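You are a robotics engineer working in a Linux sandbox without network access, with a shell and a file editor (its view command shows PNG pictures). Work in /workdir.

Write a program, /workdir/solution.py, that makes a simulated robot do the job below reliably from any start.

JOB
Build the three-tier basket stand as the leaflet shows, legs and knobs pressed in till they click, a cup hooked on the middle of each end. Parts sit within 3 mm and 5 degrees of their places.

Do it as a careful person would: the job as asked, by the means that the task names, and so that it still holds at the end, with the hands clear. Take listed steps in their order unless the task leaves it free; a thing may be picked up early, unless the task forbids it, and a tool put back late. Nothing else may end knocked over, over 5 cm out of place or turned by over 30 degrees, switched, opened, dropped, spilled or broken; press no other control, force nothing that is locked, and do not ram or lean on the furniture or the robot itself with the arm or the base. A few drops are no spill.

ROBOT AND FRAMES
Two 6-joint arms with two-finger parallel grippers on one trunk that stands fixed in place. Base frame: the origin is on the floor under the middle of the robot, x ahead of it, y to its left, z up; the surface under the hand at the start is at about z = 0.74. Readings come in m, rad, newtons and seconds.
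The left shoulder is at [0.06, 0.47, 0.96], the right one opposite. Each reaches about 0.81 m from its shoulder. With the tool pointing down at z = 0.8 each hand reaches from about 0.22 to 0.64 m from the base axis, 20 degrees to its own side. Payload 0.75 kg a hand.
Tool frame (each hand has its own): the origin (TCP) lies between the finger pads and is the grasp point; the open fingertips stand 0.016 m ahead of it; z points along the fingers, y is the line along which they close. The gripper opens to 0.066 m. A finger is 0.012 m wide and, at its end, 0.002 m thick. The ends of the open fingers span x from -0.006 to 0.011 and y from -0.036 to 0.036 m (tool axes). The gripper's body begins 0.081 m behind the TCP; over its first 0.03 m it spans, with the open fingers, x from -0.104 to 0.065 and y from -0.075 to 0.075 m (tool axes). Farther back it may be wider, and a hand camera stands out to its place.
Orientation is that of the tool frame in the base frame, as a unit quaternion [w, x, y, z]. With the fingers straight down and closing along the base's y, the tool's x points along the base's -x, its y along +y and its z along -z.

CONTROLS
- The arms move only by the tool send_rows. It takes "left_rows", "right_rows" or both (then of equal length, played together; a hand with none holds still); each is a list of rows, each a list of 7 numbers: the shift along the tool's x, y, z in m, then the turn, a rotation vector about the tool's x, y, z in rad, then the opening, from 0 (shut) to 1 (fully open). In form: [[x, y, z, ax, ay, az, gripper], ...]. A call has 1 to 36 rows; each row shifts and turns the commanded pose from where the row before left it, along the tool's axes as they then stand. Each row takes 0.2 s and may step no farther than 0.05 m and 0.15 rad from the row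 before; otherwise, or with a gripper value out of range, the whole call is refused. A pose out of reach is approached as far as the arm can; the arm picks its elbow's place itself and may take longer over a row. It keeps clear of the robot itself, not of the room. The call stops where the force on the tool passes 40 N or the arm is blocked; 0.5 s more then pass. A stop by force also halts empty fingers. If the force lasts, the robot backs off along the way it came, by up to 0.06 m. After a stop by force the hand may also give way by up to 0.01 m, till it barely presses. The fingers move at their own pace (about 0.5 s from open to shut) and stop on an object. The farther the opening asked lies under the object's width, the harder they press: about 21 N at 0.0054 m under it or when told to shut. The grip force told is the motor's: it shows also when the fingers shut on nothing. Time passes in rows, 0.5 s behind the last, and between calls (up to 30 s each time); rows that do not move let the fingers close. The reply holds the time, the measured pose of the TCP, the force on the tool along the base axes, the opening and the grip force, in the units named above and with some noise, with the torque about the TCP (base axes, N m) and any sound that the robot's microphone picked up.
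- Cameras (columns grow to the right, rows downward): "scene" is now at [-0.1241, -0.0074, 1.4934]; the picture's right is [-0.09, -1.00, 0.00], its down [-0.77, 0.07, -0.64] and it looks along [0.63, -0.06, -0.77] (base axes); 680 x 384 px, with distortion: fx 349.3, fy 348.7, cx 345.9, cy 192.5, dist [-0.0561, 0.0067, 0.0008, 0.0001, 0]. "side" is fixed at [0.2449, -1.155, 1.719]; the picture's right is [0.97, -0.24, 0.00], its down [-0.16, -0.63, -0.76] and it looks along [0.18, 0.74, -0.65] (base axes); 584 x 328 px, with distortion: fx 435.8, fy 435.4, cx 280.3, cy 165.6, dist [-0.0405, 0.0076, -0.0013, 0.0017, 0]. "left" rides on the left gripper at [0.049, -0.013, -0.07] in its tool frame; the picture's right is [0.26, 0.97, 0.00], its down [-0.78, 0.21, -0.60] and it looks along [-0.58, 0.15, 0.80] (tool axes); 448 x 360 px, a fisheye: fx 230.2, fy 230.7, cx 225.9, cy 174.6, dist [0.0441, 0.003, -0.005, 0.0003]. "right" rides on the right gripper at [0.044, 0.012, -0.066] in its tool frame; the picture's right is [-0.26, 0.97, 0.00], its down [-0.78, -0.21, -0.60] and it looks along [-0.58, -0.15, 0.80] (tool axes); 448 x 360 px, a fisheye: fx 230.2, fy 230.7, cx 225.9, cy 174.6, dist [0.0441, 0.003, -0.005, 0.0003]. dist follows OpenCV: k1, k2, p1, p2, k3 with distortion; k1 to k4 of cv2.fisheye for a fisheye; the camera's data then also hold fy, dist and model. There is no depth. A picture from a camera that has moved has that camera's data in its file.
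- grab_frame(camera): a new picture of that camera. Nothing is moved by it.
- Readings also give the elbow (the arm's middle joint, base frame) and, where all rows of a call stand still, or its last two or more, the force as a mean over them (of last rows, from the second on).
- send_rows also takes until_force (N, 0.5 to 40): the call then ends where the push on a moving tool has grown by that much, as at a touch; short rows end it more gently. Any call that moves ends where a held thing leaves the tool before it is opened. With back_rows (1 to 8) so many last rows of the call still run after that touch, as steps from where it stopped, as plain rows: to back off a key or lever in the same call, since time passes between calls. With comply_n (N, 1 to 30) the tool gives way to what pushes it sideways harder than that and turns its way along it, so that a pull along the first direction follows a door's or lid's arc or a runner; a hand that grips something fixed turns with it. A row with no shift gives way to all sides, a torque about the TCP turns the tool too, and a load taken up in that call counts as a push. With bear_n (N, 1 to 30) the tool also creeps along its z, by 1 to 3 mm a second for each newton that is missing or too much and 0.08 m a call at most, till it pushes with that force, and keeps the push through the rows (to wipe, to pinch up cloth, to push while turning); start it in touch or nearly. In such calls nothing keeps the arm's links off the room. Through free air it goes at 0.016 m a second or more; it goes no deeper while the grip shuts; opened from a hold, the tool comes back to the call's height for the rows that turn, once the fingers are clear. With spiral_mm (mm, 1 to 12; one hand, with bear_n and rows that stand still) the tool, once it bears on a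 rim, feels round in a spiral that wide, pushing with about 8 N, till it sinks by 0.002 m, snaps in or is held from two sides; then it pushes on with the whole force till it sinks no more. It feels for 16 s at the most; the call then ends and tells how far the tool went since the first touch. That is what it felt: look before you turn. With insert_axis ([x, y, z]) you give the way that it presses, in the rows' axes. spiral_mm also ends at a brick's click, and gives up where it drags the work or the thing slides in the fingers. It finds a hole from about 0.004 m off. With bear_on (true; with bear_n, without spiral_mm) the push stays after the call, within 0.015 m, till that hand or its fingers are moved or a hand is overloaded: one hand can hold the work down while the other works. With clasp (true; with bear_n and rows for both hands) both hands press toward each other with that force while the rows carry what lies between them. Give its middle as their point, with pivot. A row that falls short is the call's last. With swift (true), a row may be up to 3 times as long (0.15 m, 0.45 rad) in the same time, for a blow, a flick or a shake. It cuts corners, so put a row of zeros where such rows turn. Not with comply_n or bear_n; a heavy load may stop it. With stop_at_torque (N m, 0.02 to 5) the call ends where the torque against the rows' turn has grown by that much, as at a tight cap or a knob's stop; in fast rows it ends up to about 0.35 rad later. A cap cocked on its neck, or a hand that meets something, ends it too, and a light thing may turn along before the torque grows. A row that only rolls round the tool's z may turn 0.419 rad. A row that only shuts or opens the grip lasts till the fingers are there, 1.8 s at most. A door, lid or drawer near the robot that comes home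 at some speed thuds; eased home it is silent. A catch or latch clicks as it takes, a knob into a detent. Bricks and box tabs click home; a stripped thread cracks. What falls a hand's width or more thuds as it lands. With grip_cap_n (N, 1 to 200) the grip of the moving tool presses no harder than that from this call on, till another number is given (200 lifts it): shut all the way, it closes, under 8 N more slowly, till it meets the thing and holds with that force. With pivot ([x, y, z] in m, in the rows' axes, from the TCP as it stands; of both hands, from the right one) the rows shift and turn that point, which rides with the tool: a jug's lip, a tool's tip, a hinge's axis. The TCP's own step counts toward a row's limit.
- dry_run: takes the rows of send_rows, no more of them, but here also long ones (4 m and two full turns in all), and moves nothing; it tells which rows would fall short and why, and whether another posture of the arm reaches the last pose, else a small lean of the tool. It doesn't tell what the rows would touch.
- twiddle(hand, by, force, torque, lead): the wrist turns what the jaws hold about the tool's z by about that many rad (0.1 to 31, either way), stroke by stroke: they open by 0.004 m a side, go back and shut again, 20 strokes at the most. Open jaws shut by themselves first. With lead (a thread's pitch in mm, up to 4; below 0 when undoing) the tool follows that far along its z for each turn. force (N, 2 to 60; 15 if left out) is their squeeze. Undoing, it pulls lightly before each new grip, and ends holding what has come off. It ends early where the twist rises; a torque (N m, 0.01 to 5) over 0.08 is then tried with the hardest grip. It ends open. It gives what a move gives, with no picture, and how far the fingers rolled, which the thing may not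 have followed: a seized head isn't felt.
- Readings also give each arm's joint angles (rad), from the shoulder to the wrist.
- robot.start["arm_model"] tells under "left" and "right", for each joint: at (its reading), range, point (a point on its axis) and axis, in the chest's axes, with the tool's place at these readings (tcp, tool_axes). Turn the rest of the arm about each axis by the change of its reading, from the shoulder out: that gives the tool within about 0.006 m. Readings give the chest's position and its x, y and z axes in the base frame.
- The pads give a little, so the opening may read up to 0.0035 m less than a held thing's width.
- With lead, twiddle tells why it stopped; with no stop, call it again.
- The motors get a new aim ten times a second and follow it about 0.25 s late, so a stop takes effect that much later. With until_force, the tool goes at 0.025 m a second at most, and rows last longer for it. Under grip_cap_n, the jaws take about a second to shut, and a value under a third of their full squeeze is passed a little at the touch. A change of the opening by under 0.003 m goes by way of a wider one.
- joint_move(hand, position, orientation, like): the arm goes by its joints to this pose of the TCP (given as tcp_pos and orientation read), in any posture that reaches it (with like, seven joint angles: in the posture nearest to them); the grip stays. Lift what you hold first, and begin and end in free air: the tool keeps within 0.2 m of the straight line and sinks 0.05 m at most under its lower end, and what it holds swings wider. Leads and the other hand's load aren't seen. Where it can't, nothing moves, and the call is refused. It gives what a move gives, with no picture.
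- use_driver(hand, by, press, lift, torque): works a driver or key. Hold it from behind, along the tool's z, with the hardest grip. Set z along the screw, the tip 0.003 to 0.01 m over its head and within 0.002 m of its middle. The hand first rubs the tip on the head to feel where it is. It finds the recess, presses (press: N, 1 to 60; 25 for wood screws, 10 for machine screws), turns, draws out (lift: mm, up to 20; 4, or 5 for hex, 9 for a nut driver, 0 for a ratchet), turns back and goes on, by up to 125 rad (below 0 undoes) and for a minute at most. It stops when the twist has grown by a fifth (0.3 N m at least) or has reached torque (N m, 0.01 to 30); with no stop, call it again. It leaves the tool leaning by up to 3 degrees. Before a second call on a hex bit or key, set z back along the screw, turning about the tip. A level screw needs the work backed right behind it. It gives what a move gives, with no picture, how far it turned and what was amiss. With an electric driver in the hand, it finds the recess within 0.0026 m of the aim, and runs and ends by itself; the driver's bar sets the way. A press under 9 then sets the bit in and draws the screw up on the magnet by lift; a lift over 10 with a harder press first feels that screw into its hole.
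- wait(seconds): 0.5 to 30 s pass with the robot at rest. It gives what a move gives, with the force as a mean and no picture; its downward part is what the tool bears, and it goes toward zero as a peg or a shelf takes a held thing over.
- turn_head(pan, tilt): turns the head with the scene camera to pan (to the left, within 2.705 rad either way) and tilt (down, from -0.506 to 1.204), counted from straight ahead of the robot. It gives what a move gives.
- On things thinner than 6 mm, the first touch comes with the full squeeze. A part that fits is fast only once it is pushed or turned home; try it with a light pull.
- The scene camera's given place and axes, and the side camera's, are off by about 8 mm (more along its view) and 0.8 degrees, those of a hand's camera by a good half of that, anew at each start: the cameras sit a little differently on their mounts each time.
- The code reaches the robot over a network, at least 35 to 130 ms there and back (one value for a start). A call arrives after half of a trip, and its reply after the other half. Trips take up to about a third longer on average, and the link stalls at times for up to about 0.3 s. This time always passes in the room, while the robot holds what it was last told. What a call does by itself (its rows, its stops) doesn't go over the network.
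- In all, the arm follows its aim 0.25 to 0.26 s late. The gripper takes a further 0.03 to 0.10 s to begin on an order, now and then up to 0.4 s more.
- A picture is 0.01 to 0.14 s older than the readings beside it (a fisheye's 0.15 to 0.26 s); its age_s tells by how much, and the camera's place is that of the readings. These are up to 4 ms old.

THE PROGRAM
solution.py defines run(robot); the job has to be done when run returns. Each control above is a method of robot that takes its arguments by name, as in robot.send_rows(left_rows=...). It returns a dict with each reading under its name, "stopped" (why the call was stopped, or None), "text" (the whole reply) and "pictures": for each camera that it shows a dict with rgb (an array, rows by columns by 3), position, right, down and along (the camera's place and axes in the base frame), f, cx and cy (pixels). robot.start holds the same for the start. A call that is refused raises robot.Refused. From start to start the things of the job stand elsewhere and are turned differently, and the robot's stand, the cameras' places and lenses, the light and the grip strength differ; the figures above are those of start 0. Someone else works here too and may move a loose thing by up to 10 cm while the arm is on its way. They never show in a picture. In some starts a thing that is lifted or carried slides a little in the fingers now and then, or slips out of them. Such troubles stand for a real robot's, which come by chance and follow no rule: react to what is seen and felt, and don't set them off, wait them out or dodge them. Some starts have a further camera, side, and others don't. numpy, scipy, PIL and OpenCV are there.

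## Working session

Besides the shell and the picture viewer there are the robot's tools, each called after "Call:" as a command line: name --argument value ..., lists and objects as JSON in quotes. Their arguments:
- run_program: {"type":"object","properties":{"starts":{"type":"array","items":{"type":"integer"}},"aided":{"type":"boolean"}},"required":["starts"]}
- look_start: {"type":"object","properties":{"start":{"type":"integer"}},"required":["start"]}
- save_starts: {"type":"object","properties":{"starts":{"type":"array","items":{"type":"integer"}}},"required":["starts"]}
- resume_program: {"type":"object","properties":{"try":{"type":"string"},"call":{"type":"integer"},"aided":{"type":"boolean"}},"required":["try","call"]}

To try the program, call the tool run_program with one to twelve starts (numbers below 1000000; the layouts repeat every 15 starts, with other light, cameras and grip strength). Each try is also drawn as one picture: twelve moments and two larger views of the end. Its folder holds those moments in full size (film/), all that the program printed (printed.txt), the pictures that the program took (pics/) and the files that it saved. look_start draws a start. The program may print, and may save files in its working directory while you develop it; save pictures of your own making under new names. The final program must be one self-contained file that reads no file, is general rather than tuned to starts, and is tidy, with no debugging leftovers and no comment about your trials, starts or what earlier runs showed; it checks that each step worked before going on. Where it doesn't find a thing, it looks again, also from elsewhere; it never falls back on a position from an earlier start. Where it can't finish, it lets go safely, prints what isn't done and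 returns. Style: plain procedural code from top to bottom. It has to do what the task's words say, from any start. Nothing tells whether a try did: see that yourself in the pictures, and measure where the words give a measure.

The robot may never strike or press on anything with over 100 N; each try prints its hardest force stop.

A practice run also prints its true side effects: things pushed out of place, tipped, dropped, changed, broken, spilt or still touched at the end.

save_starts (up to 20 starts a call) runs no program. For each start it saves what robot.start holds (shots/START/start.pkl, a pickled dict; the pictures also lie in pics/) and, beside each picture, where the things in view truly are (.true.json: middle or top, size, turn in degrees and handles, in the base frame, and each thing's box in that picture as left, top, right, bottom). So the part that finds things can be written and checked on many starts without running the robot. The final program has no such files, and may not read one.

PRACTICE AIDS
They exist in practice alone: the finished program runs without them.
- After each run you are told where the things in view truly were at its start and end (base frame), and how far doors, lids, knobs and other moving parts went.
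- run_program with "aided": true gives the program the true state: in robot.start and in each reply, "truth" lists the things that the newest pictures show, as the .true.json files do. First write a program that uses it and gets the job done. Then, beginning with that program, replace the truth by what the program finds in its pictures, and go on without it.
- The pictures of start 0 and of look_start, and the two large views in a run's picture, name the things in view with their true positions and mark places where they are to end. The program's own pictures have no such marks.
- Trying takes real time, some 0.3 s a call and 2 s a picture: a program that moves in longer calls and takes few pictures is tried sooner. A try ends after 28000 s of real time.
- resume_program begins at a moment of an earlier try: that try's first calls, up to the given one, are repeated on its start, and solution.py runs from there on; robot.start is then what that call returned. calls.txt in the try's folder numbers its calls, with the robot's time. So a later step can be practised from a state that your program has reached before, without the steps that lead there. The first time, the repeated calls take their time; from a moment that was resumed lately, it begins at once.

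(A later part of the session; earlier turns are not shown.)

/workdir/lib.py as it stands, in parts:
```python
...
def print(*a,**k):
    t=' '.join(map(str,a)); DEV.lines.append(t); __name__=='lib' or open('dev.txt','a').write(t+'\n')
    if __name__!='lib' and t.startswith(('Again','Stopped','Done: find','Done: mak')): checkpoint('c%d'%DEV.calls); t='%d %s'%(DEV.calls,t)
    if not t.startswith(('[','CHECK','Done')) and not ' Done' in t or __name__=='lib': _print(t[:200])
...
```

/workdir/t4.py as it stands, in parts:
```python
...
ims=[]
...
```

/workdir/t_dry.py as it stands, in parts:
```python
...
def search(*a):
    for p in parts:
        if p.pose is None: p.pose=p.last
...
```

Call:
run_program --starts '[111,112,113,114,115,116,117,118,119,120,121,122]' --aided false

```text
start 111: the program ran to its end; ended at 924 s after 569 calls; force stops 0; side effects: none; picture: runs/058_start111/film.png
truly, at the start (base frame, m): yellow tier basket middle [0.346, 0.241, 0.766], turned -168.0 degrees; green tier basket middle [0.297, -0.367, 0.766], turned 90.0 degrees; hook-on cup middle [0.5, -0.429, 0.771], turned -22.0 degrees; hook-on cup middle [0.643, 0.283, 0.762], turned 125.0 degrees; push-in leg middle [0.515, 0.085, 0.793], turned -90.0 degrees; push-in leg middle [0.515, 0.132, 0.793], turned -90.0 degrees; push-in leg middle [0.515, 0.179, 0.793], turned -90.0 degrees; push-in leg middle [0.515, 0.226, 0.793], turned -90.0 degrees; push-in leg middle [0.515, -0.205, 0.793], turned -90.0 degrees; push-in leg middle [0.515, -0.252, 0.793], turned -90.0 degrees; push-in leg middle [0.515, -0.299, 0.793], turned -90.0 degrees; push-in leg middle [0.515, -0.346, 0.793], turned -90.0 degrees; corner knob middle [0.399, 0.068, 0.764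], turned 28.0 degrees; corner knob middle [0.467, -0.276, 0.764], turned -53.0 degrees; corner knob middle [0.559, 0.119, 0.764], turned -99.0 degrees; corner knob middle [0.401, -0.375, 0.764], turned 115.0 degrees
truly, at the end (base frame, m): yellow tier basket middle [0.452, -0.06, 0.862], turned 91.0 degrees; green tier basket middle [0.452, -0.06, 0.957], turned -89.0 degrees; hook-on cup middle [0.455, -0.175, 0.955], turned -89.0 degrees; hook-on cup middle [0.45, 0.055, 0.955], turned 91.0 degrees; push-in leg middle [0.511, 0.032, 0.815], turned -160.0 degrees; push-in leg middle [0.39, 0.03, 0.815], turned -60.0 degrees; push-in leg middle [0.39, 0.029, 0.91], turned -110.0 degrees; push-in leg middle [0.511, 0.031, 0.91], turned -58.0 degrees; push-in leg middle [0.393, -0.151, 0.815], turned -91.0 degrees; push-in leg middle [0.514, -0.149, 0.815], turned -101.0 degrees; push-in leg middle [0.393, -0.152, 0.91], turned -33.0 degrees; push-in leg middle [0.514, -0.15, 0.91], turned -137.0 degrees; corner knob middle [0.39, 0.029, 0.978], turned 33.0 degrees; corner knob middle [0.514, -0.15, 0.978], turned -113.0 degrees; corner knob middle [0.511, 0.031, 0.978], turned -109.0 degrees; corner knob middle [0.393, -0.152, 0.978], turned -145.0 degrees
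Done: finding the parts.
Done: making room.
Done: the lower legs.
Done: the yellow basket.
Done: the upper legs.
Done: the green basket.
Done: the knobs.
Done: the first cup.
Done: the second cup.

start 112: the program ran to its end; ended at 986 s after 601 calls; force stops 0; side effects: none; picture: runs/058_start112/film.png
truly, at the start (base frame, m): yellow tier basket middle [0.403, 0.351, 0.766], turned -103.0 degrees; green tier basket middle [0.41, -0.265, 0.766], turned -90.0 degrees; hook-on cup middle [0.476, -0.464, 0.762], turned -29.0 degrees; hook-on cup middle [0.545, 0.353, 0.771], turned -71.0 degrees; push-in leg middle [0.565, 0.135, 0.793], turned -90.0 degrees; push-in leg middle [0.565, 0.182, 0.793], turned -90.0 degrees; push-in leg middle [0.565, 0.229, 0.793], turned -90.0 degrees; push-in leg middle [0.565, 0.276, 0.793], turned -90.0 degrees; push-in leg middle [0.565, -0.155, 0.793], turned -90.0 degrees; push-in leg middle [0.565, -0.202, 0.793], turned -90.0 degrees; push-in leg middle [0.565, -0.249, 0.793], turned -90.0 degrees; push-in leg middle [0.565, -0.296, 0.793], turned -90.0 degrees; corner knob middle [0.365, 0.194, 0.764], turned 115.0 degrees; corner knob middle [0.315, 0.072, 0.764], turned -18.0 degrees; corner knob middle [0.399, 0.063, 0.764], turned -30.0 degrees; corner knob middle [0.397, 0.105, 0.764], turned -169.0 degrees
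truly, at the end (base frame, m): yellow tier basket middle [0.501, -0.015, 0.862], turned 90.0 degrees; green tier basket middle [0.501, -0.014, 0.957], turned 90.0 degrees; hook-on cup middle [0.5, -0.129, 0.955], turned -90.0 degrees; hook-on cup middle [0.501, 0.101, 0.955], turned 90.0 degrees; push-in leg middle [0.44, 0.075, 0.815], turned -101.0 degrees; push-in leg middle [0.561, 0.076, 0.815], turned -61.0 degrees; push-in leg middle [0.561, 0.076, 0.91], turned -149.0 degrees; push-in leg middle [0.44, 0.076, 0.91], turned -130.0 degrees; push-in leg middle [0.441, -0.106, 0.815], turned -101.0 degrees; push-in leg middle [0.562, -0.105, 0.815], turned -120.0 degrees; push-in leg middle [0.441, -0.105, 0.91], turned -69.0 degrees; push-in leg middle [0.562, -0.105, 0.91], turned -111.0 degrees; corner knob middle [0.44, 0.076, 0.978], turned 134.0 degrees; corner knob middle [0.441, -0.105, 0.978], turned -101.0 degrees; corner knob middle [0.562, -0.105, 0.978], turned -30.0 degrees; corner knob middle [0.561, 0.076, 0.978], turned -176.0 degrees
Done: finding the parts.
Done: making room.
Done: the lower legs.
Done: the yellow basket.
Done: the upper legs.
Done: the green basket.
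Again, since the right arm was stopped: stopped in row 16 (right hand): the held thing left the tool; the commanded pose is now the measured one.
Done: the knobs.
Done: the first cup.
Done: the second cup.

start 113: the program ran to its end; ended at 887 s after 555 calls; force stops 0; side effects: none; picture: runs/058_start113/film.png
truly, at the start (base frame, m): yellow tier basket middle [0.366, 0.145, 0.766], turned -172.0 degrees; green tier basket middle [0.332, -0.436, 0.766], turned 95.0 degrees; hook-on cup middle [0.543, -0.534, 0.771], turned -113.0 degrees; hook-on cup middle [0.376, 0.295, 0.762], turned 26.0 degrees; push-in leg middle [0.515, -0.015, 0.793], turned -90.0 degrees; push-in leg middle [0.515, 0.032, 0.793], turned -90.0 degrees; push-in leg middle [0.515, 0.079, 0.793], turned -90.0 degrees; push-in leg middle [0.515, 0.126, 0.793], turned -90.0 degrees; push-in leg middle [0.515, -0.305, 0.793], turned -90.0 degrees; push-in leg middle [0.515, -0.352, 0.793], turned -90.0 degrees; push-in leg middle [0.515, -0.399, 0.793], turned -90.0 degrees; push-in leg middle [0.515, -0.446, 0.793], turned -90.0 degrees; corner knob middle [0.472, 0.005, 0.764], turned -109.0 degrees; corner knob middle [0.33, -0.254, 0.764], turned 85.0 degrees; corner knob middle [0.278, -0.162, 0.764], turned 61.0 degrees; corner knob middle [0.353, -0.11, 0.764], turned 56.0 degrees
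truly, at the end (base frame, m): yellow tier basket middle [0.452, -0.159, 0.862], turned 89.0 degrees; green tier basket middle [0.452, -0.159, 0.957], turned -91.0 degrees; hook-on cup middle [0.45, -0.274, 0.955], turned -91.0 degrees; hook-on cup middle [0.454, -0.044, 0.955], turned 89.0 degrees; push-in leg middle [0.514, -0.07, 0.815], turned -109.0 degrees; push-in leg middle [0.393, -0.068, 0.815], turned -71.0 degrees; push-in leg middle [0.514, -0.069, 0.91], turned -151.0 degrees; push-in leg middle [0.393, -0.068, 0.91], turned -91.0 degrees; push-in leg middle [0.39, -0.249, 0.815], turned -71.0 degrees; push-in leg middle [0.511, -0.251, 0.815], turned -111.0 degrees; push-in leg middle [0.511, -0.25, 0.91], turned 20.0 degrees; push-in leg middle [0.39, -0.249, 0.91], turned -80.0 degrees; corner knob middle [0.514, -0.069, 0.978], turned -69.0 degrees; corner knob middle [0.512, -0.25, 0.978], turned 105.0 degrees; corner knob middle [0.391, -0.248, 0.978], turned -50.0 degrees; corner knob middle [0.393, -0.067, 0.978], turned 125.0 degrees
Done: finding the parts.
Done: making room.
Done: the lower legs.
Done: the yellow basket.
Done: the upper legs.
Done: the green basket.
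Done: the knobs.
Done: the first cup.
Done: the second cup.

start 114: the program ran to its end; ended at 348 s after 162 calls; force stops 0; side effects: none; picture: runs/058_start114/film.png
truly, at the start (base frame, m): yellow tier basket middle [0.469, 0.213, 0.766], turned 104.0 degrees; green tier basket middle [0.449, -0.404, 0.766], turned -124.0 degrees; hook-on cup middle [0.639, -0.572, 0.765], turned 105.0 degrees; hook-on cup middle [0.483, 0.038, 0.771], turned 110.0 degrees; push-in leg middle [0.615, -0.015, 0.793], turned -90.0 degrees; push-in leg middle [0.615, 0.032, 0.793], turned -90.0 degrees; push-in leg middle [0.615, 0.079, 0.793], turned -90.0 degrees; push-in leg middle [0.615, 0.126, 0.793], turned -90.0 degrees; push-in leg middle [0.615, -0.305, 0.793], turned -90.0 degrees; push-in leg middle [0.615, -0.352, 0.793], turned -90.0 degrees; push-in leg middle [0.615, -0.399, 0.793], turned -90.0 degrees; push-in leg middle [0.615, -0.446, 0.793], turned -90.0 degrees; corner knob middle [0.448, -0.156, 0.764], turned 0.0 degrees; corner knob middle [0.369, -0.01, 0.764], turned 167.0 degrees; corner knob middle [0.35, 0.056, 0.755], turned 147.0 degrees; corner knob middle [0.454, -0.064, 0.764], turned -144.0 degrees
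truly, at the end (base frame, m): yellow tier basket middle [0.469, 0.213, 0.766], turned 104.0 degrees; green tier basket middle [0.449, -0.404, 0.766], turned -124.0 degrees; hook-on cup middle [0.639, -0.572, 0.765], turned 105.0 degrees; hook-on cup middle [0.483, 0.038, 0.771], turned 110.0 degrees; push-in leg middle [0.652, -0.087, 0.765], turned -106.0 degrees; push-in leg middle [0.615, 0.032, 0.793], turned -90.0 degrees; push-in leg middle [0.615, 0.079, 0.793], turned -90.0 degrees; push-in leg middle [0.615, 0.126, 0.793], turned -90.0 degrees; push-in leg middle [0.615, -0.305, 0.793], turned -90.0 degrees; push-in leg middle [0.609, -0.251, 0.815], turned -160.0 degrees; push-in leg middle [0.615, -0.399, 0.793], turned -90.0 degrees; push-in leg middle [0.615, -0.446, 0.793], turned -90.0 degrees; corner knob middle [0.448, -0.156, 0.764], turned 0.0 degrees; corner knob middle [0.369, -0.01, 0.764], turned 167.0 degrees; corner knob middle [0.35, 0.056, 0.755], turned 147.0 degrees; corner knob middle [0.454, -0.064, 0.764], turned -144.0 degrees
Done: finding the parts.
Done: making room.
Again, since the leg has slipped out.
Stopped, since no hand can bring the leg to its place. Not done: the lower legs, the yellow basket, the upper legs, the green basket, the knobs, the first cup, the second cup.

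start 115: the program ran to its end; ended at 1058 s after 642 calls; force stops 0; side effects: none; picture: runs/058_start115/film.png
truly, at the start (base frame, m): yellow tier basket middle [0.356, 0.213, 0.766], turned -97.0 degrees; green tier basket middle [0.401, -0.415, 0.766], turned 7.0 degrees; hook-on cup middle [0.709, -0.418, 0.762], turned 124.0 degrees; hook-on cup middle [0.524, 0.237, 0.771], turned -65.0 degrees; push-in leg middle [0.565, 0.035, 0.793], turned -90.0 degrees; push-in leg middle [0.565, 0.082, 0.793], turned -90.0 degrees; push-in leg middle [0.565, 0.129, 0.793], turned -90.0 degrees; push-in leg middle [0.565, 0.176, 0.793], turned -90.0 degrees; push-in leg middle [0.565, -0.255, 0.793], turned -90.0 degrees; push-in leg middle [0.565, -0.302, 0.793], turned -90.0 degrees; push-in leg middle [0.565, -0.349, 0.793], turned -90.0 degrees; push-in leg middle [0.565, -0.396, 0.793], turned -90.0 degrees; corner knob middle [0.464, -0.25, 0.764], turned 123.0 degrees; corner knob middle [0.375, 0.068, 0.764], turned -136.0 degrees; corner knob middle [0.304, -0.036, 0.755], turned -62.0 degrees; corner knob middle [0.443, 0.081, 0.764], turned -171.0 degrees
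truly, at the end (base frame, m): yellow tier basket middle [0.517, -0.102, 0.862], turned 97.0 degrees; green tier basket middle [0.516, -0.102, 0.957], turned 97.0 degrees; hook-on cup middle [0.529, -0.216, 0.955], turned -83.0 degrees; hook-on cup middle [0.502, 0.012, 0.955], turned 97.0 degrees; push-in leg middle [0.566, -0.005, 0.815], turned -113.0 degrees; push-in leg middle [0.446, -0.02, 0.815], turned -73.0 degrees; push-in leg middle [0.446, -0.019, 0.91], turned -104.0 degrees; push-in leg middle [0.566, -0.005, 0.91], turned -24.0 degrees; push-in leg middle [0.467, -0.199, 0.815], turned -103.0 degrees; push-in leg middle [0.588, -0.185, 0.815], turned -105.0 degrees; push-in leg middle [0.587, -0.185, 0.91], turned 26.0 degrees; push-in leg middle [0.467, -0.199, 0.91], turned -33.0 degrees; corner knob middle [0.587, -0.185, 0.978], turned 41.0 degrees; corner knob middle [0.446, -0.019, 0.978], turned -165.0 degrees; corner knob middle [0.467, -0.199, 0.978], turned -75.0 degrees; corner knob middle [0.566, -0.005, 0.978], turned -107.0 degrees
Done: finding the parts.
Done: making room.
Done: the lower legs.
Done: the yellow basket.
Done: the upper legs.
Done: the green basket.
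Again, since the knob missed its hole.
Done: the knobs.
Done: the first cup.
Done: the second cup.

start 116: the program ran to its end; ended at 940 s after 553 calls; force stops 0; side effects: tr knob2 on the floor; picture: runs/058_start116/film.png
truly, at the start (base frame, m): yellow tier basket middle [0.41, 0.145, 0.766], turned -90.0 degrees; green tier basket middle [0.403, -0.34, 0.766], turned 97.0 degrees; hook-on cup middle [0.541, -0.474, 0.771], turned 38.0 degrees; hook-on cup middle [0.524, 0.29, 0.768], turned -17.0 degrees; push-in leg middle [0.565, 0.035, 0.793], turned -90.0 degrees; push-in leg middle [0.565, 0.082, 0.793], turned -90.0 degrees; push-in leg middle [0.565, 0.129, 0.793], turned -90.0 degrees; push-in leg middle [0.565, 0.176, 0.793], turned -90.0 degrees; push-in leg middle [0.565, -0.255, 0.793], turned -90.0 degrees; push-in leg middle [0.565, -0.302, 0.793], turned -90.0 degrees; push-in leg middle [0.565, -0.349, 0.793], turned -90.0 degrees; push-in leg middle [0.565, -0.396, 0.793], turned -90.0 degrees; corner knob middle [0.287, 0.069, 0.755], turned 90.0 degrees; corner knob middle [0.526, -0.326, 0.764], turned -80.0 degrees; corner knob middle [0.301, 0.102, 0.755], turned 169.0 degrees; corner knob middle [0.317, -0.156, 0.764], turned -178.0 degrees
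truly, at the end (base frame, m): yellow tier basket middle [0.504, -0.11, 0.862], turned -89.0 degrees; green tier basket middle [0.503, -0.11, 0.957], turned -89.0 degrees; hook-on cup middle [0.541, -0.474, 0.771], turned 38.0 degrees; hook-on cup middle [0.524, 0.291, 0.768], turned -16.0 degrees; push-in leg middle [0.563, -0.018, 0.815], turned -119.0 degrees; push-in leg middle [0.442, -0.02, 0.815], turned -80.0 degrees; push-in leg middle [0.563, -0.018, 0.91], turned -144.0 degrees; push-in leg middle [0.442, -0.02, 0.91], turned -128.0 degrees; push-in leg middle [0.566, -0.199, 0.815], turned -8.0 degrees; push-in leg middle [0.445, -0.201, 0.815], turned -129.0 degrees; push-in leg middle [0.445, -0.201, 0.91], turned -38.0 degrees; push-in leg middle [0.566, -0.199, 0.91], turned -119.0 degrees; corner knob middle [0.563, -0.018, 0.978], turned -31.0 degrees; corner knob middle [0.565, -0.199, 0.978], turned -110.0 degrees; corner knob middle [0.346, 0.051, 0.01], turned 79.0 degrees; corner knob middle [0.317, -0.156, 0.764], turned -178.0 degrees
Done: finding the parts.
Done: making room.
Done: the lower legs.
Done: the yellow basket.
Done: the upper legs.
Done: the green basket.
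Again, since the fingers missed the knob.
Again, since the knob has come loose.
Again, since the knob isn't where it was.
Stopped, since a knob isn't to be found. Not done: the knobs, the first cup, the second cup.

start 117: the program ran to its end; ended at 1056 s after 640 calls; force stops 0; side effects: none; picture: runs/058_start117/film.png
truly, at the start (base frame, m): yellow tier basket middle [0.408, 0.111, 0.766], turned -170.0 degrees; green tier basket middle [0.434, -0.406, 0.766], turned 82.0 degrees; hook-on cup middle [0.583, -0.502, 0.769], turned -85.0 degrees; hook-on cup middle [0.594, 0.251, 0.771], turned -140.0 degrees; push-in leg middle [0.565, 0.035, 0.793], turned -90.0 degrees; push-in leg middle [0.565, 0.082, 0.793], turned -90.0 degrees; push-in leg middle [0.565, 0.129, 0.793], turned -90.0 degrees; push-in leg middle [0.565, 0.176, 0.793], turned -90.0 degrees; push-in leg middle [0.565, -0.255, 0.793], turned -90.0 degrees; push-in leg middle [0.565, -0.302, 0.793], turned -90.0 degrees; push-in leg middle [0.565, -0.349, 0.793], turned -90.0 degrees; push-in leg middle [0.565, -0.396, 0.793], turned -90.0 degrees; corner knob middle [0.397, -0.185, 0.764], turned -163.0 degrees; corner knob middle [0.39, -0.266, 0.764], turned 129.0 degrees; corner knob middle [0.444, -0.246, 0.764], turned -91.0 degrees; corner knob middle [0.392, -0.099, 0.764], turned 98.0 degrees
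truly, at the end (base frame, m): yellow tier basket middle [0.514, -0.103, 0.862], turned -83.0 degrees; green tier basket middle [0.514, -0.103, 0.957], turned 97.0 degrees; hook-on cup middle [0.528, -0.217, 0.955], turned -83.0 degrees; hook-on cup middle [0.501, 0.012, 0.955], turned 97.0 degrees; push-in leg middle [0.563, -0.006, 0.815], turned -114.0 degrees; push-in leg middle [0.443, -0.02, 0.815], turned -74.0 degrees; push-in leg middle [0.563, -0.006, 0.91], turned -142.0 degrees; push-in leg middle [0.443, -0.02, 0.91], turned -82.0 degrees; push-in leg middle [0.464, -0.2, 0.815], turned -94.0 degrees; push-in leg middle [0.585, -0.186, 0.815], turned -144.0 degrees; push-in leg middle [0.464, -0.2, 0.91], turned -33.0 degrees; push-in leg middle [0.584, -0.186, 0.91], turned -113.0 degrees; corner knob middle [0.563, -0.006, 0.978], turned -159.0 degrees; corner knob middle [0.464, -0.2, 0.978], turned -24.0 degrees; corner knob middle [0.585, -0.185, 0.978], turned -164.0 degrees; corner knob middle [0.443, -0.02, 0.978], turned 165.0 degrees
Done: finding the parts.
Done: making room.
Done: the lower legs.
Done: the yellow basket.
Done: the upper legs.
Done: the green basket.
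Again, since the knob has come loose.
Again, since the knob missed its hole.
Done: the knobs.
Done: the first cup.
Done: the second cup.

start 118: the program ran to its end; ended at 951 s after 601 calls; force stops 0; side effects: none; picture: runs/058_start118/film.png
truly, at the start (base frame, m): yellow tier basket middle [0.35, 0.224, 0.766], turned 77.0 degrees; green tier basket middle [0.367, -0.376, 0.766], turned 88.0 degrees; hook-on cup middle [0.58, -0.388, 0.768], turned 71.0 degrees; hook-on cup middle [0.334, 0.051, 0.771], turned 79.0 degrees; push-in leg middle [0.515, 0.085, 0.793], turned -90.0 degrees; push-in leg middle [0.515, 0.132, 0.793], turned -90.0 degrees; push-in leg middle [0.515, 0.179, 0.793], turned -90.0 degrees; push-in leg middle [0.515, 0.226, 0.793], turned -90.0 degrees; push-in leg middle [0.515, -0.205, 0.793], turned -90.0 degrees; push-in leg middle [0.515, -0.252, 0.793], turned -90.0 degrees; push-in leg middle [0.515, -0.299, 0.793], turned -90.0 degrees; push-in leg middle [0.515, -0.346, 0.793], turned -90.0 degrees; corner knob middle [0.351, -0.04, 0.764], turned 127.0 degrees; corner knob middle [0.246, -0.226, 0.755], turned 84.0 degrees; corner knob middle [0.25, -0.267, 0.755], turned 85.0 degrees; corner knob middle [0.27, -0.182, 0.764], turned -80.0 degrees
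truly, at the end (base frame, m): yellow tier basket middle [0.448, -0.06, 0.862], turned -88.0 degrees; green tier basket middle [0.448, -0.06, 0.957], turned -88.0 degrees; hook-on cup middle [0.452, -0.175, 0.955], turned -88.0 degrees; hook-on cup middle [0.445, 0.055, 0.955], turned 92.0 degrees; push-in leg middle [0.505, 0.032, 0.815], turned -49.0 degrees; push-in leg middle [0.384, 0.028, 0.815], turned -58.0 degrees; push-in leg middle [0.506, 0.032, 0.91], turned 172.0 degrees; push-in leg middle [0.385, 0.029, 0.91], turned -138.0 degrees; push-in leg middle [0.39, -0.153, 0.815], turned -99.0 degrees; push-in leg middle [0.511, -0.149, 0.815], turned -109.0 degrees; push-in leg middle [0.39, -0.152, 0.91], turned -29.0 degrees; push-in leg middle [0.511, -0.149, 0.91], turned -138.0 degrees; corner knob middle [0.506, 0.032, 0.978], turned 119.0 degrees; corner knob middle [0.39, -0.152, 0.978], turned -84.0 degrees; corner knob middle [0.511, -0.149, 0.978], turned -64.0 degrees; corner knob middle [0.385, 0.029, 0.978], turned -147.0 degrees
Done: finding the parts.
Done: making room.
Done: the lower legs.
Done: the yellow basket.
Done: the upper legs.
Done: the green basket.
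Again, since the knob has come loose.
Done: the knobs.
Done: the first cup.
Done: the second cup.

start 119: the program ran to its end; ended at 937 s after 594 calls; force stops 0; side effects: none; picture: runs/058_start119/film.png
truly, at the start (base frame, m): yellow tier basket middle [0.423, 0.171, 0.766], turned -104.0 degrees; green tier basket middle [0.429, -0.396, 0.766], turned 105.0 degrees; hook-on cup middle [0.66, -0.56, 0.762], turned 134.0 degrees; hook-on cup middle [0.596, 0.289, 0.768], turned 150.0 degrees; push-in leg middle [0.565, 0.035, 0.793], turned -90.0 degrees; push-in leg middle [0.565, 0.082, 0.793], turned -90.0 degrees; push-in leg middle [0.565, 0.129, 0.793], turned -90.0 degrees; push-in leg middle [0.565, 0.176, 0.793], turned -90.0 degrees; push-in leg middle [0.565, -0.255, 0.793], turned -90.0 degrees; push-in leg middle [0.565, -0.302, 0.793], turned -90.0 degrees; push-in leg middle [0.565, -0.349, 0.793], turned -90.0 degrees; push-in leg middle [0.565, -0.396, 0.793], turned -90.0 degrees; corner knob middle [0.599, -0.129, 0.764], turned 146.0 degrees; corner knob middle [0.312, -0.233, 0.764], turned -170.0 degrees; corner knob middle [0.358, 0.023, 0.764], turned 45.0 degrees; corner knob middle [0.293, -0.337, 0.755], turned -116.0 degrees
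truly, at the end (base frame, m): yellow tier basket middle [0.499, -0.116, 0.862], turned -92.0 degrees; green tier basket middle [0.499, -0.117, 0.957], turned -92.0 degrees; hook-on cup middle [0.495, -0.231, 0.955], turned -92.0 degrees; hook-on cup middle [0.502, -0.002, 0.955], turned 88.0 degrees; push-in leg middle [0.562, -0.027, 0.815], turned -121.0 degrees; push-in leg middle [0.441, -0.024, 0.815], turned -62.0 degrees; push-in leg middle [0.562, -0.027, 0.91], turned -151.0 degrees; push-in leg middle [0.441, -0.024, 0.91], turned -90.0 degrees; push-in leg middle [0.557, -0.208, 0.815], turned -11.0 degrees; push-in leg middle [0.436, -0.205, 0.815], turned -122.0 degrees; push-in leg middle [0.436, -0.205, 0.91], turned -41.0 degrees; push-in leg middle [0.557, -0.208, 0.91], turned -122.0 degrees; corner knob middle [0.557, -0.209, 0.978], turned -115.0 degrees; corner knob middle [0.441, -0.024, 0.978], turned 128.0 degrees; corner knob middle [0.562, -0.028, 0.978], turned 4.0 degrees; corner knob middle [0.436, -0.205, 0.978], turned -137.0 degrees
Done: finding the parts.
Done: making room.
Done: the lower legs.
Done: the yellow basket.
Done: the upper legs.
Done: the green basket.
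Done: the knobs.
Done: the first cup.
Done: the second cup.

start 120: the program ran to its end; ended at 985 s after 621 calls; force stops 0; side effects: none; picture: runs/058_start120/film.png
truly, at the start (base frame, m): yellow tier basket middle [0.403, 0.241, 0.766], turned -47.0 degrees; green tier basket middle [0.41, -0.365, 0.766], turned -90.0 degrees; hook-on cup middle [0.508, -0.568, 0.762], turned -168.0 degrees; hook-on cup middle [0.662, 0.276, 0.762], turned -15.0 degrees; push-in leg middle [0.565, 0.035, 0.793], turned -90.0 degrees; push-in leg middle [0.565, 0.082, 0.793], turned -90.0 degrees; push-in leg middle [0.565, 0.129, 0.793], turned -90.0 degrees; push-in leg middle [0.565, 0.176, 0.793], turned -90.0 degrees; push-in leg middle [0.565, -0.255, 0.793], turned -90.0 degrees; push-in leg middle [0.565, -0.302, 0.793], turned -90.0 degrees; push-in leg middle [0.565, -0.349, 0.793], turned -90.0 degrees; push-in leg middle [0.565, -0.396, 0.793], turned -90.0 degrees; corner knob middle [0.597, -0.101, 0.764], turned -159.0 degrees; corner knob middle [0.311, -0.243, 0.764], turned -24.0 degrees; corner knob middle [0.448, 0.022, 0.764], turned -152.0 degrees; corner knob middle [0.401, -0.062, 0.764], turned 9.0 degrees
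truly, at the end (base frame, m): yellow tier basket middle [0.502, -0.111, 0.862], turned -90.0 degrees; green tier basket middle [0.502, -0.111, 0.957], turned 90.0 degrees; hook-on cup middle [0.502, -0.226, 0.955], turned -90.0 degrees; hook-on cup middle [0.501, 0.004, 0.955], turned 90.0 degrees; push-in leg middle [0.563, -0.02, 0.815], turned -125.0 degrees; push-in leg middle [0.442, -0.02, 0.815], turned -80.0 degrees; push-in leg middle [0.442, -0.021, 0.91], turned -101.0 degrees; push-in leg middle [0.563, -0.021, 0.91], turned -59.0 degrees; push-in leg middle [0.442, -0.201, 0.815], turned -100.0 degrees; push-in leg middle [0.563, -0.201, 0.815], turned -101.0 degrees; push-in leg middle [0.563, -0.202, 0.91], turned 21.0 degrees; push-in leg middle [0.442, -0.202, 0.91], turned -30.0 degrees; corner knob middle [0.442, -0.021, 0.978], turned -83.0 degrees; corner knob middle [0.442, -0.202, 0.978], turned 176.0 degrees; corner knob middle [0.563, -0.021, 0.978], turned -82.0 degrees; corner knob middle [0.563, -0.202, 0.978], turned 19.0 degrees
Done: finding the parts.
Done: making room.
Done: the lower legs.
Done: the yellow basket.
Done: the upper legs.
Done: the green basket.
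Done: the knobs.
Done: the first cup.
Done: the second cup.

start 121: the program ran to its end; ended at 953 s after 594 calls; force stops 0; side effects: none; picture: runs/058_start121/film.png
truly, at the start (base frame, m): yellow tier basket middle [0.41, 0.145, 0.766], turned -90.0 degrees; green tier basket middle [0.392, -0.332, 0.766], turned 12.0 degrees; hook-on cup middle [0.557, -0.58, 0.762], turned -173.0 degrees; hook-on cup middle [0.548, 0.298, 0.767], turned -43.0 degrees; push-in leg middle [0.565, 0.035, 0.793], turned -90.0 degrees; push-in leg middle [0.565, 0.082, 0.793], turned -90.0 degrees; push-in leg middle [0.565, 0.129, 0.793], turned -90.0 degrees; push-in leg middle [0.565, 0.176, 0.793], turned -90.0 degrees; push-in leg middle [0.565, -0.255, 0.793], turned -90.0 degrees; push-in leg middle [0.565, -0.302, 0.793], turned -90.0 degrees; push-in leg middle [0.565, -0.349, 0.793], turned -90.0 degrees; push-in leg middle [0.565, -0.396, 0.793], turned -90.0 degrees; corner knob middle [0.35, -0.105, 0.764], turned 98.0 degrees; corner knob middle [0.303, 0.129, 0.755], turned 156.0 degrees; corner knob middle [0.294, -0.065, 0.755], turned 50.0 degrees; corner knob middle [0.378, -0.142, 0.764], turned 17.0 degrees
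truly, at the end (base frame, m): yellow tier basket middle [0.5, -0.105, 0.862], turned -89.0 degrees; green tier basket middle [0.5, -0.104, 0.957], turned -89.0 degrees; hook-on cup middle [0.501, -0.219, 0.955], turned -89.0 degrees; hook-on cup middle [0.498, 0.01, 0.955], turned 91.0 degrees; push-in leg middle [0.559, -0.014, 0.815], turned -119.0 degrees; push-in leg middle [0.438, -0.016, 0.815], turned -59.0 degrees; push-in leg middle [0.559, -0.013, 0.91], turned -149.0 degrees; push-in leg middle [0.438, -0.015, 0.91], turned -88.0 degrees; push-in leg middle [0.561, -0.195, 0.815], turned -7.0 degrees; push-in leg middle [0.44, -0.197, 0.815], turned -121.0 degrees; push-in leg middle [0.44, -0.196, 0.91], turned -39.0 degrees; push-in leg middle [0.561, -0.194, 0.91], turned -118.0 degrees; corner knob middle [0.44, -0.196, 0.978], turned 127.0 degrees; corner knob middle [0.559, -0.013, 0.978], turned -85.0 degrees; corner knob middle [0.438, -0.015, 0.978], turned 111.0 degrees; corner knob middle [0.561, -0.194, 0.978], turned 38.0 degrees
Done: finding the parts.
Done: making room.
Done: the lower legs.
Done: the yellow basket.
Done: the upper legs.
Done: the green basket.
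Done: the knobs.
Done: the first cup.
Done: the second cup.

start 122: the program ran to its end; ended at 918 s after 570 calls; force stops 0; side effects: none; picture: runs/058_start122/film.png
truly, at the start (base frame, m): yellow tier basket middle [0.373, 0.116, 0.766], turned 88.0 degrees; green tier basket middle [0.391, -0.454, 0.766], turned -175.0 degrees; hook-on cup middle [0.366, -0.257, 0.771], turned -36.0 degrees; hook-on cup middle [0.522, 0.359, 0.762], turned 54.0 degrees; push-in leg middle [0.565, 0.035, 0.793], turned -90.0 degrees; push-in leg middle [0.565, 0.082, 0.793], turned -90.0 degrees; push-in leg middle [0.565, 0.129, 0.793], turned -90.0 degrees; push-in leg middle [0.565, 0.176, 0.793], turned -90.0 degrees; push-in leg middle [0.565, -0.255, 0.793], turned -90.0 degrees; push-in leg middle [0.565, -0.302, 0.793], turned -90.0 degrees; push-in leg middle [0.565, -0.349, 0.793], turned -90.0 degrees; push-in leg middle [0.565, -0.396, 0.793], turned -90.0 degrees; corner knob middle [0.304, -0.229, 0.755], turned 17.0 degrees; corner knob middle [0.604, -0.243, 0.764], turned 10.0 degrees; corner knob middle [0.389, -0.163, 0.764], turned -36.0 degrees; corner knob middle [0.481, 0.044, 0.764], turned -155.0 degrees
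truly, at the end (base frame, m): yellow tier basket middle [0.504, -0.109, 0.862], turned 90.0 degrees; green tier basket middle [0.504, -0.109, 0.957], turned -90.0 degrees; hook-on cup middle [0.504, -0.224, 0.955], turned -90.0 degrees; hook-on cup middle [0.505, 0.006, 0.955], turned 90.0 degrees; push-in leg middle [0.565, -0.018, 0.815], turned -121.0 degrees; push-in leg middle [0.444, -0.018, 0.815], turned -61.0 degrees; push-in leg middle [0.444, -0.018, 0.91], turned -111.0 degrees; push-in leg middle [0.565, -0.019, 0.91], turned -50.0 degrees; push-in leg middle [0.443, -0.199, 0.815], turned -111.0 degrees; push-in leg middle [0.564, -0.199, 0.815], turned -151.0 degrees; push-in leg middle [0.564, -0.2, 0.91], turned 21.0 degrees; push-in leg middle [0.443, -0.199, 0.91], turned -30.0 degrees; corner knob middle [0.443, -0.199, 0.978], turned 126.0 degrees; corner knob middle [0.564, -0.2, 0.978], turned -49.0 degrees; corner knob middle [0.444, -0.018, 0.978], turned 23.0 degrees; corner knob middle [0.565, -0.019, 0.978], turned -105.0 degrees
Done: finding the parts.
Done: making room.
Done: the lower legs.
Done: the yellow basket.
Done: the upper legs.
Done: the green basket.
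Done: the knobs.
Done: the first cup.
Done: the second cup.
```

```bash
cd /workdir; ls runs/058_start116 runs/058_start116/film; ls runs/058_start116/pics | grep png | tr '\n' ' '; sed -n 470,553p runs/058_start116/calls.txt | awk '{printf "%s:%s:%s  ",$1,$2,$4}'
```

```text
runs/058_start116:
calls.txt
film
film.png
pics
printed.txt
solution.py

runs/058_start116/film:
00_0s.png
01_31s.png
02_54s.png
03_90s.png
04_164s.png
05_231s.png
06_289s.png
07_404s.png
08_556s.png
09_731s.png
10_811s.png
11_940s.png
000_left.png 000_right.png 000_scene.png 000_side.png 008_scene.png 011_scene.png 014_scene.png 016_left.png 019_left.png 021_left.png 024_left.png 026_left.png 029_left.png 031_left.png 034_left.png 036_left.png 039_left.png 041_left.png 044_left.png 046_left.png 049_left.png 053_right.png 055_right.png 058_right.png 060_right.png 063_right.png 065_right.png 068_right.png 070_right.png 073_right.png 076_right.png 078_right.png 081_right.png 083_right.png 086_right.png 091_right.png 101_right.png 104_right.png 106_right.png 122_right.png 132_right.png 134_right.png 136_right.png 152_right.png 166_right.png 168_right.png 170_right.png 191_left.png 201_left.png 203_left.png 205_left.png 224_right.png 228_right.png 230_right.png 240_right.png 242_right.png 252_right.png 258_right.png 261_left.png 271_left.png 273_left.png 275_left.png 291_right.png 302_right.png 304_right.png 306_right.png 321_left.png 330_left.png 332_left.png 335_left.png 349_right.png 359_right.png 361_right.png 363_right.png 378_right.png 381_right.png 383_right.png 394_right.png 397_right.png 406_right.png 411_right.png 416_left.png 429_left.png 431_left.png 434_left.png 436_left.png 438_left.png 440_left.png 442_left.png 444_left.png 447_left.png 457_left.png 459_left.png 461_left.png 478_left.png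 487_left.png 489_left.png 491_left.png 506_right.png 515_right.png 518_right.png 520_right.png 535_right.png 539_left.png 542_left.png 544_left.png 546_left.png 548_left.png 550_left.png 552_left.png 554_left.png 556_left.png 558_left.png 560_left.png 562_left.png 564_left.png 567_left.png 569_left.png 571_left.png 573_left.png 577_right.png 579_right.png 581_right.png 583_right.png 585_right.png 587_right.png 590_right.png 592_right.png 594_right.png 596_right.png 598_right.png 600_right.png 602_right.png 470:769.8:send_rows  471:769.9:grab_frame  472:771.4:send_rows  473:771.5:grab_frame  474:773.5:send_rows  475:774.7:send_rows  476:775.6:send_rows  477:776.8:send_rows  478:777.8:send_rows  479:778.8:send_rows  480:779.9:send_rows  481:783.7:send_rows  482:785.7:send_rows  483:787.6:send_rows  484:788.8:send_rows  485:790.2:send_rows  486:792.4:send_rows  487:797.9:send_rows  488:797.9:grab_frame  489:803.0:send_rows  490:804.3:send_rows  491:808.2:send_rows  492:808.3:grab_frame  493:810.6:send_rows  494:810.7:grab_frame  495:814.2:send_rows  496:814.2:grab_frame  497:819.3:send_rows  498:819.3:grab_frame  499:826.5:send_rows  500:826.6:grab_frame  501:829.3:send_rows  502:829.4:grab_frame  503:832.2:send_rows  504:832.2:grab_frame  505:836.0:send_rows  506:836.0:grab_frame  507:838.9:send_rows  508:839.0:grab_frame  509:842.1:send_rows  510:842.1:grab_frame  511:845.8:send_rows  512:845.9:grab_frame  513:848.5:send_rows  514:848.6:grab_frame  515:852.1:send_rows  516:852.1:grab_frame  517:855.6:send_rows  518:855.7:grab_frame  519:858.9:send_rows  520:858.9:grab_frame  521:863.4:send_rows  522:863.5:grab_frame  523:866.1:send_rows  524:866.2:grab_frame  525:879.7:send_rows  526:881.0:send_rows  527:884.0:send_rows  528:884.1:grab_frame  529:886.8:send_rows  530:886.8:grab_frame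  531:889.5:send_rows  532:889.6:grab_frame  533:893.3:send_rows  534:893.4:grab_frame  535:896.1:send_rows  536:896.1:grab_frame  537:899.5:send_rows  538:899.5:grab_frame  539:903.4:send_rows  540:903.5:grab_frame  541:906.1:send_rows  542:906.2:grab_frame  543:909.5:send_rows  544:909.5:grab_frame  545:913.4:send_rows  546:913.4:grab_frame  547:916.6:send_rows  548:916.7:grab_frame  549:919.6:send_rows  550:919.7:grab_frame  551:923.2:send_rows  552:923.3:grab_frame  553:939.5:send_rows  
```

View /workdir/runs/058_start116/film.png

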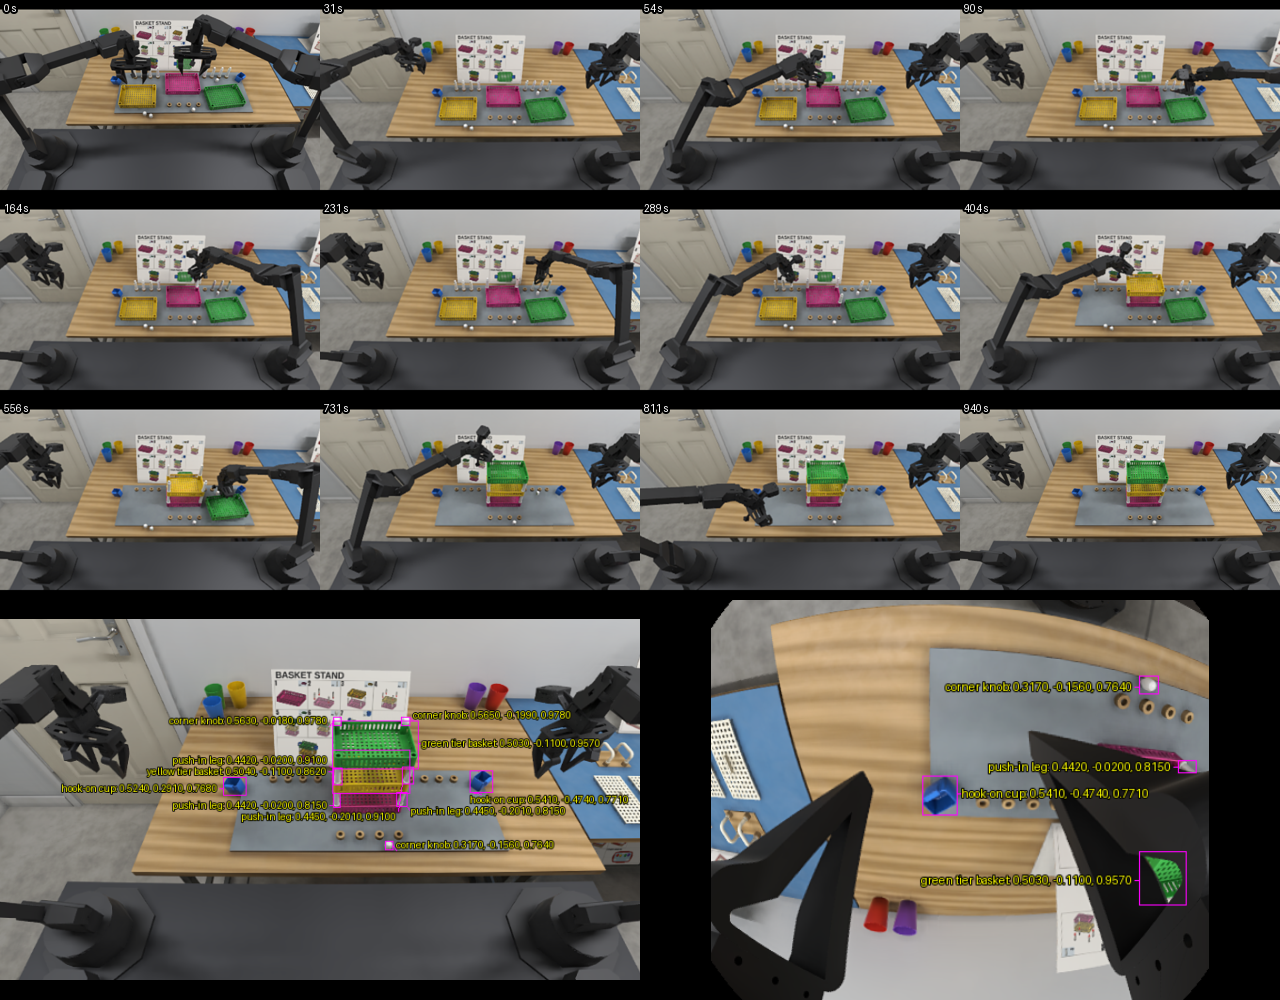

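```bash
cd /workdir && cat > t8.py <<'EOF'
import cv2,numpy as np,sys,glob
f=sys.argv[1]; ims=[]
for n in sys.argv[3:]:
    p=glob.glob(f'runs/{f}/pics/{int(n):03d}_*.png')[0]; im=cv2.imread(p); cv2.putText(im,p.split('/')[-1][:-4],(30,20),0,0.6,(0,255,255),2); ims.append(cv2.resize(im,(448,360)))
c=int(sys.argv[2])
while len(ims)%c: ims.append(ims[0]*0)
cv2.imwrite('tmp/a.png',np.vstack([np.hstack(ims[i:i+c]) for i in range(0,len(ims),c)]))
EOF
cp t8.py sheet.py; python3 sheet.py 058_start116 4 416 429 431 438 440 447 457 461 478 487 491 506
```

```text
(no output)
```

View /workdir/tmp/a.png

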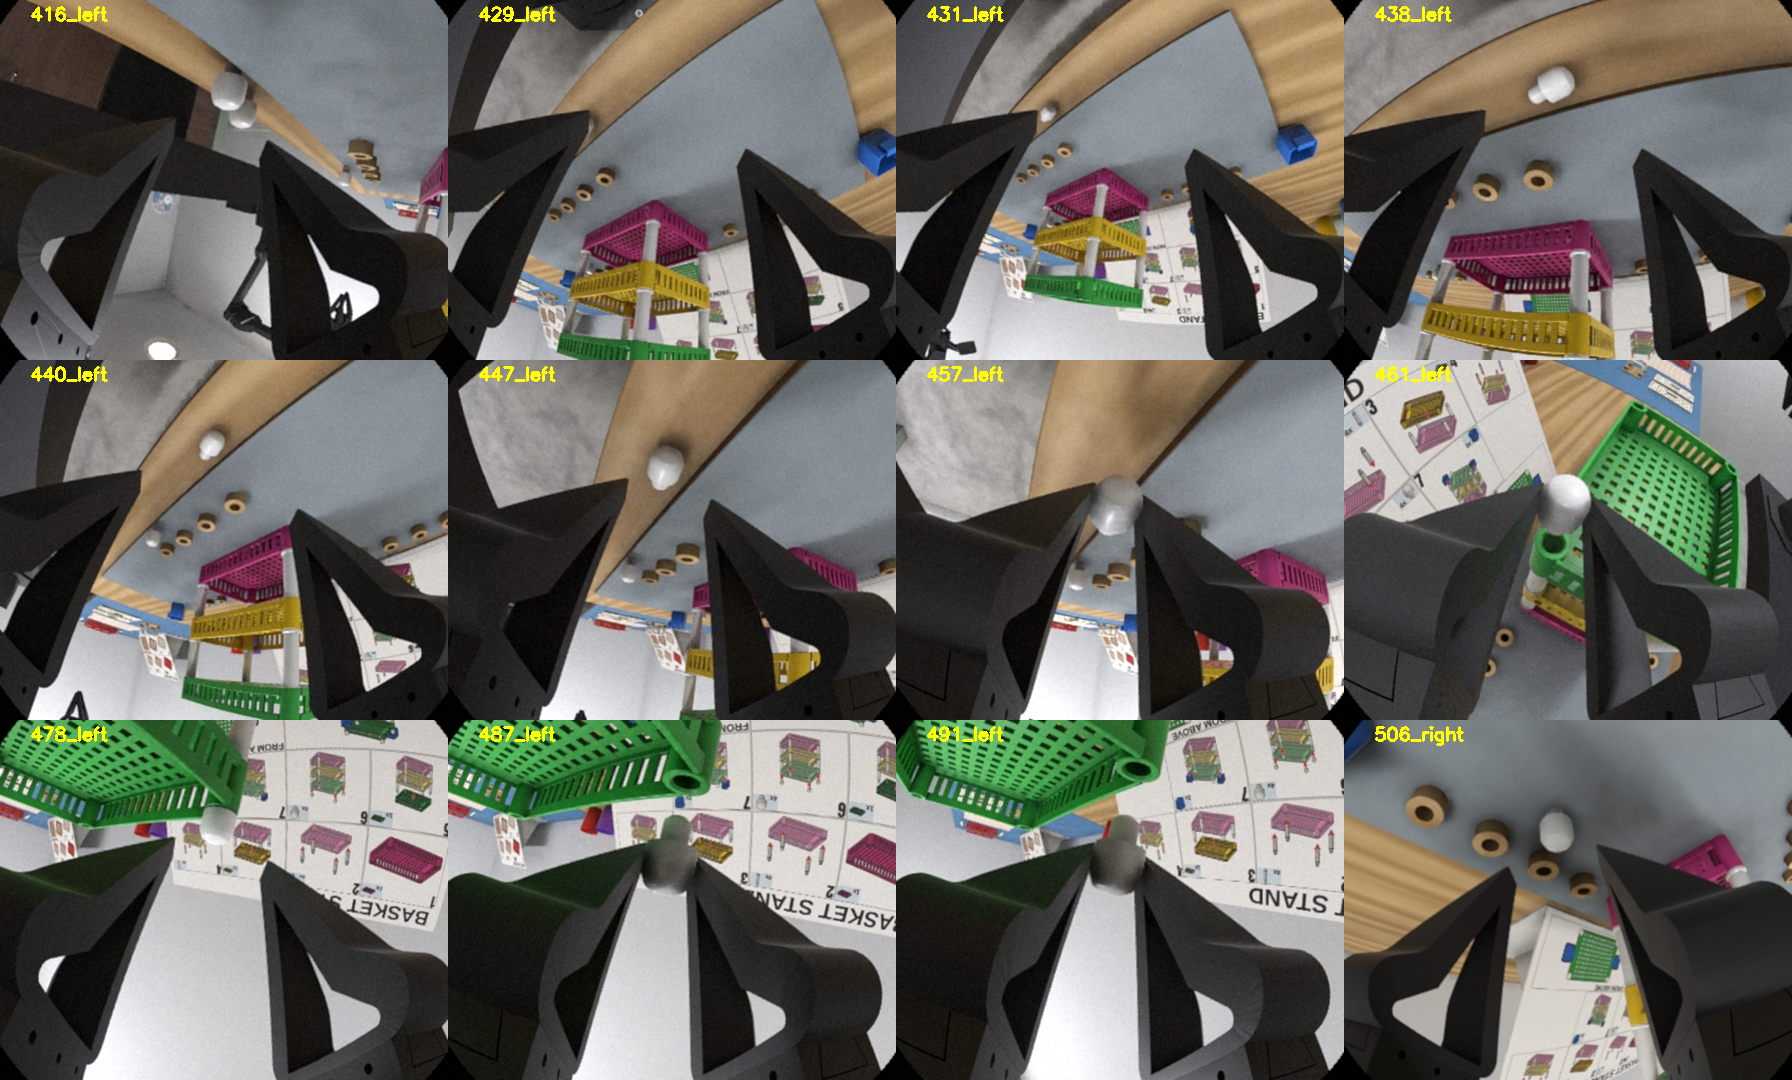

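```bash
cd /workdir && cat > t8.py <<'EOF'
import glob,re,numpy as np
np.set_printoptions(precision=1,suppress=True,linewidth=200)
rows=[]
for f in sorted(glob.glob('runs/05[2356]_start*/dev.txt')+glob.glob('runs/050_start*/dev.txt')):
    L=open(f).read().split('\n'); plan=None
    for i,l in enumerate(L):
        m=re.search(r'plan knob at \[(.*?)\] (\w+) cost (\S+) tilt (\S+)',l)
        if m: plan=m
        m=re.search(r'relocate knob (\S+) \[(.*?)\]',l)
        if m and plan:
            rel=np.array(m.group(2).split(),float)
            for j in range(i+1,min(i+25,len(L))):
                g=re.search(r'grip (\S+) \[(.*?)\]',L[j])
                if g:
                    k=re.search(r'load knob (\S+) \[(.*?)\]',L[j+1])
                    rows.append((f[5:-8],plan.group(2),float(plan.group(4)),np.array(plan.group(1).split(),float),rel[:3],float(g.group(1)),np.array(g.group(2).split(),float),np.array(k.group(2).split(),float)[:3] if k else np.full(3,np.nan))); break
            plan=None
G=np.array([r[6] for r in rows]); K=np.array([r[7] for r in rows]); T=np.array([r[2] for r in rows])
print(len(rows)); print('hand err',G.mean(0),G.std(0)); print('load',np.nanmean(K,0),np.nanstd(K,0)); N=K-G; print('net knob offset in tool',np.nanmean(N,0),np.nanstd(N,0),np.nanpercentile(N,[1,5,95,99],axis=0))
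for r in rows:
    n=r[7]-r[6]
    if not np.all(abs(n[[0,2]])<3.0): print(r[0],r[1],r[2],r[3],'rel',r[4],'w',r[5],'hand',r[6],'load',r[7])
EOF
python3 t8.py; grep -l -i 'pop' runs/05*/dev.txt runs/040*/dev.txt; grep -c 'come loose' runs/05[1358]*/printed.txt | grep -v ':0'
```

```text
193
hand err [-0.3  0.1  0.3] [0.7 0.8 0.6]
load [-0.4  0.1 -0.4] [0.6 0.5 1.1]
net knob offset in tool [-0.1  0.  -0.7] [1.  1.1 1.1] [[-2.7 -2.4 -3. ]
 [-1.5 -1.6 -2.7]
 [ 1.5  1.7  1.4]
 [ 2.2  2.6  1.7]]
052_start67 right 0.4 [313.4  69.  748.8] rel [12.1 11.3 -0. ] w 28.6 hand [-1.1  0.4 -0.5] load [nan nan nan]
053_start85 right 0.5 [380.3  70.7 752.2] rel [-0.2 -1.1 -0.2] w 18.4 hand [1.4 0.2 1.9] load [-2.6  0.9 -0.6]
055_start89 left 0.8 [359.4  23.  750.1] rel [ 7.5  0.1 -0. ] w 21.4 hand [ 0.3 -0.6 -0.4] load [nan nan nan]
055_start89 right 0.3 [ 294.5 -337.5  738.3] rel [0.4 1.8 0.3] w 18.3 hand [ 0.2 -0.4  0.2] load [ 0.2  0.4 -2.8]
055_start93 left 0.5 [299.7 165.9 740.8] rel [ 0.8 -1.4  0.4] w 18.1 hand [-0.8 -0.2  0.7] load [-0.2  0.2 -2.3]
055_start94 right 0.7 [ 341.4 -121.2  750.1] rel [-11.5  -0.4  -0.1] w 18.3 hand [ 0.6 -0.2 -0. ] load [nan nan nan]
055_start96 right 0.6 [397.8  30.  960.5] rel [0.9 1.1 0.6] w 18.2 hand [-0.5  0.6  0.1] load [-0.   0.  -3.8]
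056_start103 left 0.8 [351.6 -38.1 748.2] rel [-0.4  0.3  0.7] w 17.9 hand [-0.7 -1.2 -0.9] load [nan nan nan]
runs/050_start60/dev.txt
runs/055_start96/dev.txt
runs/040_start42/dev.txt
runs/055_start96/printed.txt:1
runs/058_start116/printed.txt:1
runs/058_start117/printed.txt:1
runs/058_start118/printed.txt:1
```

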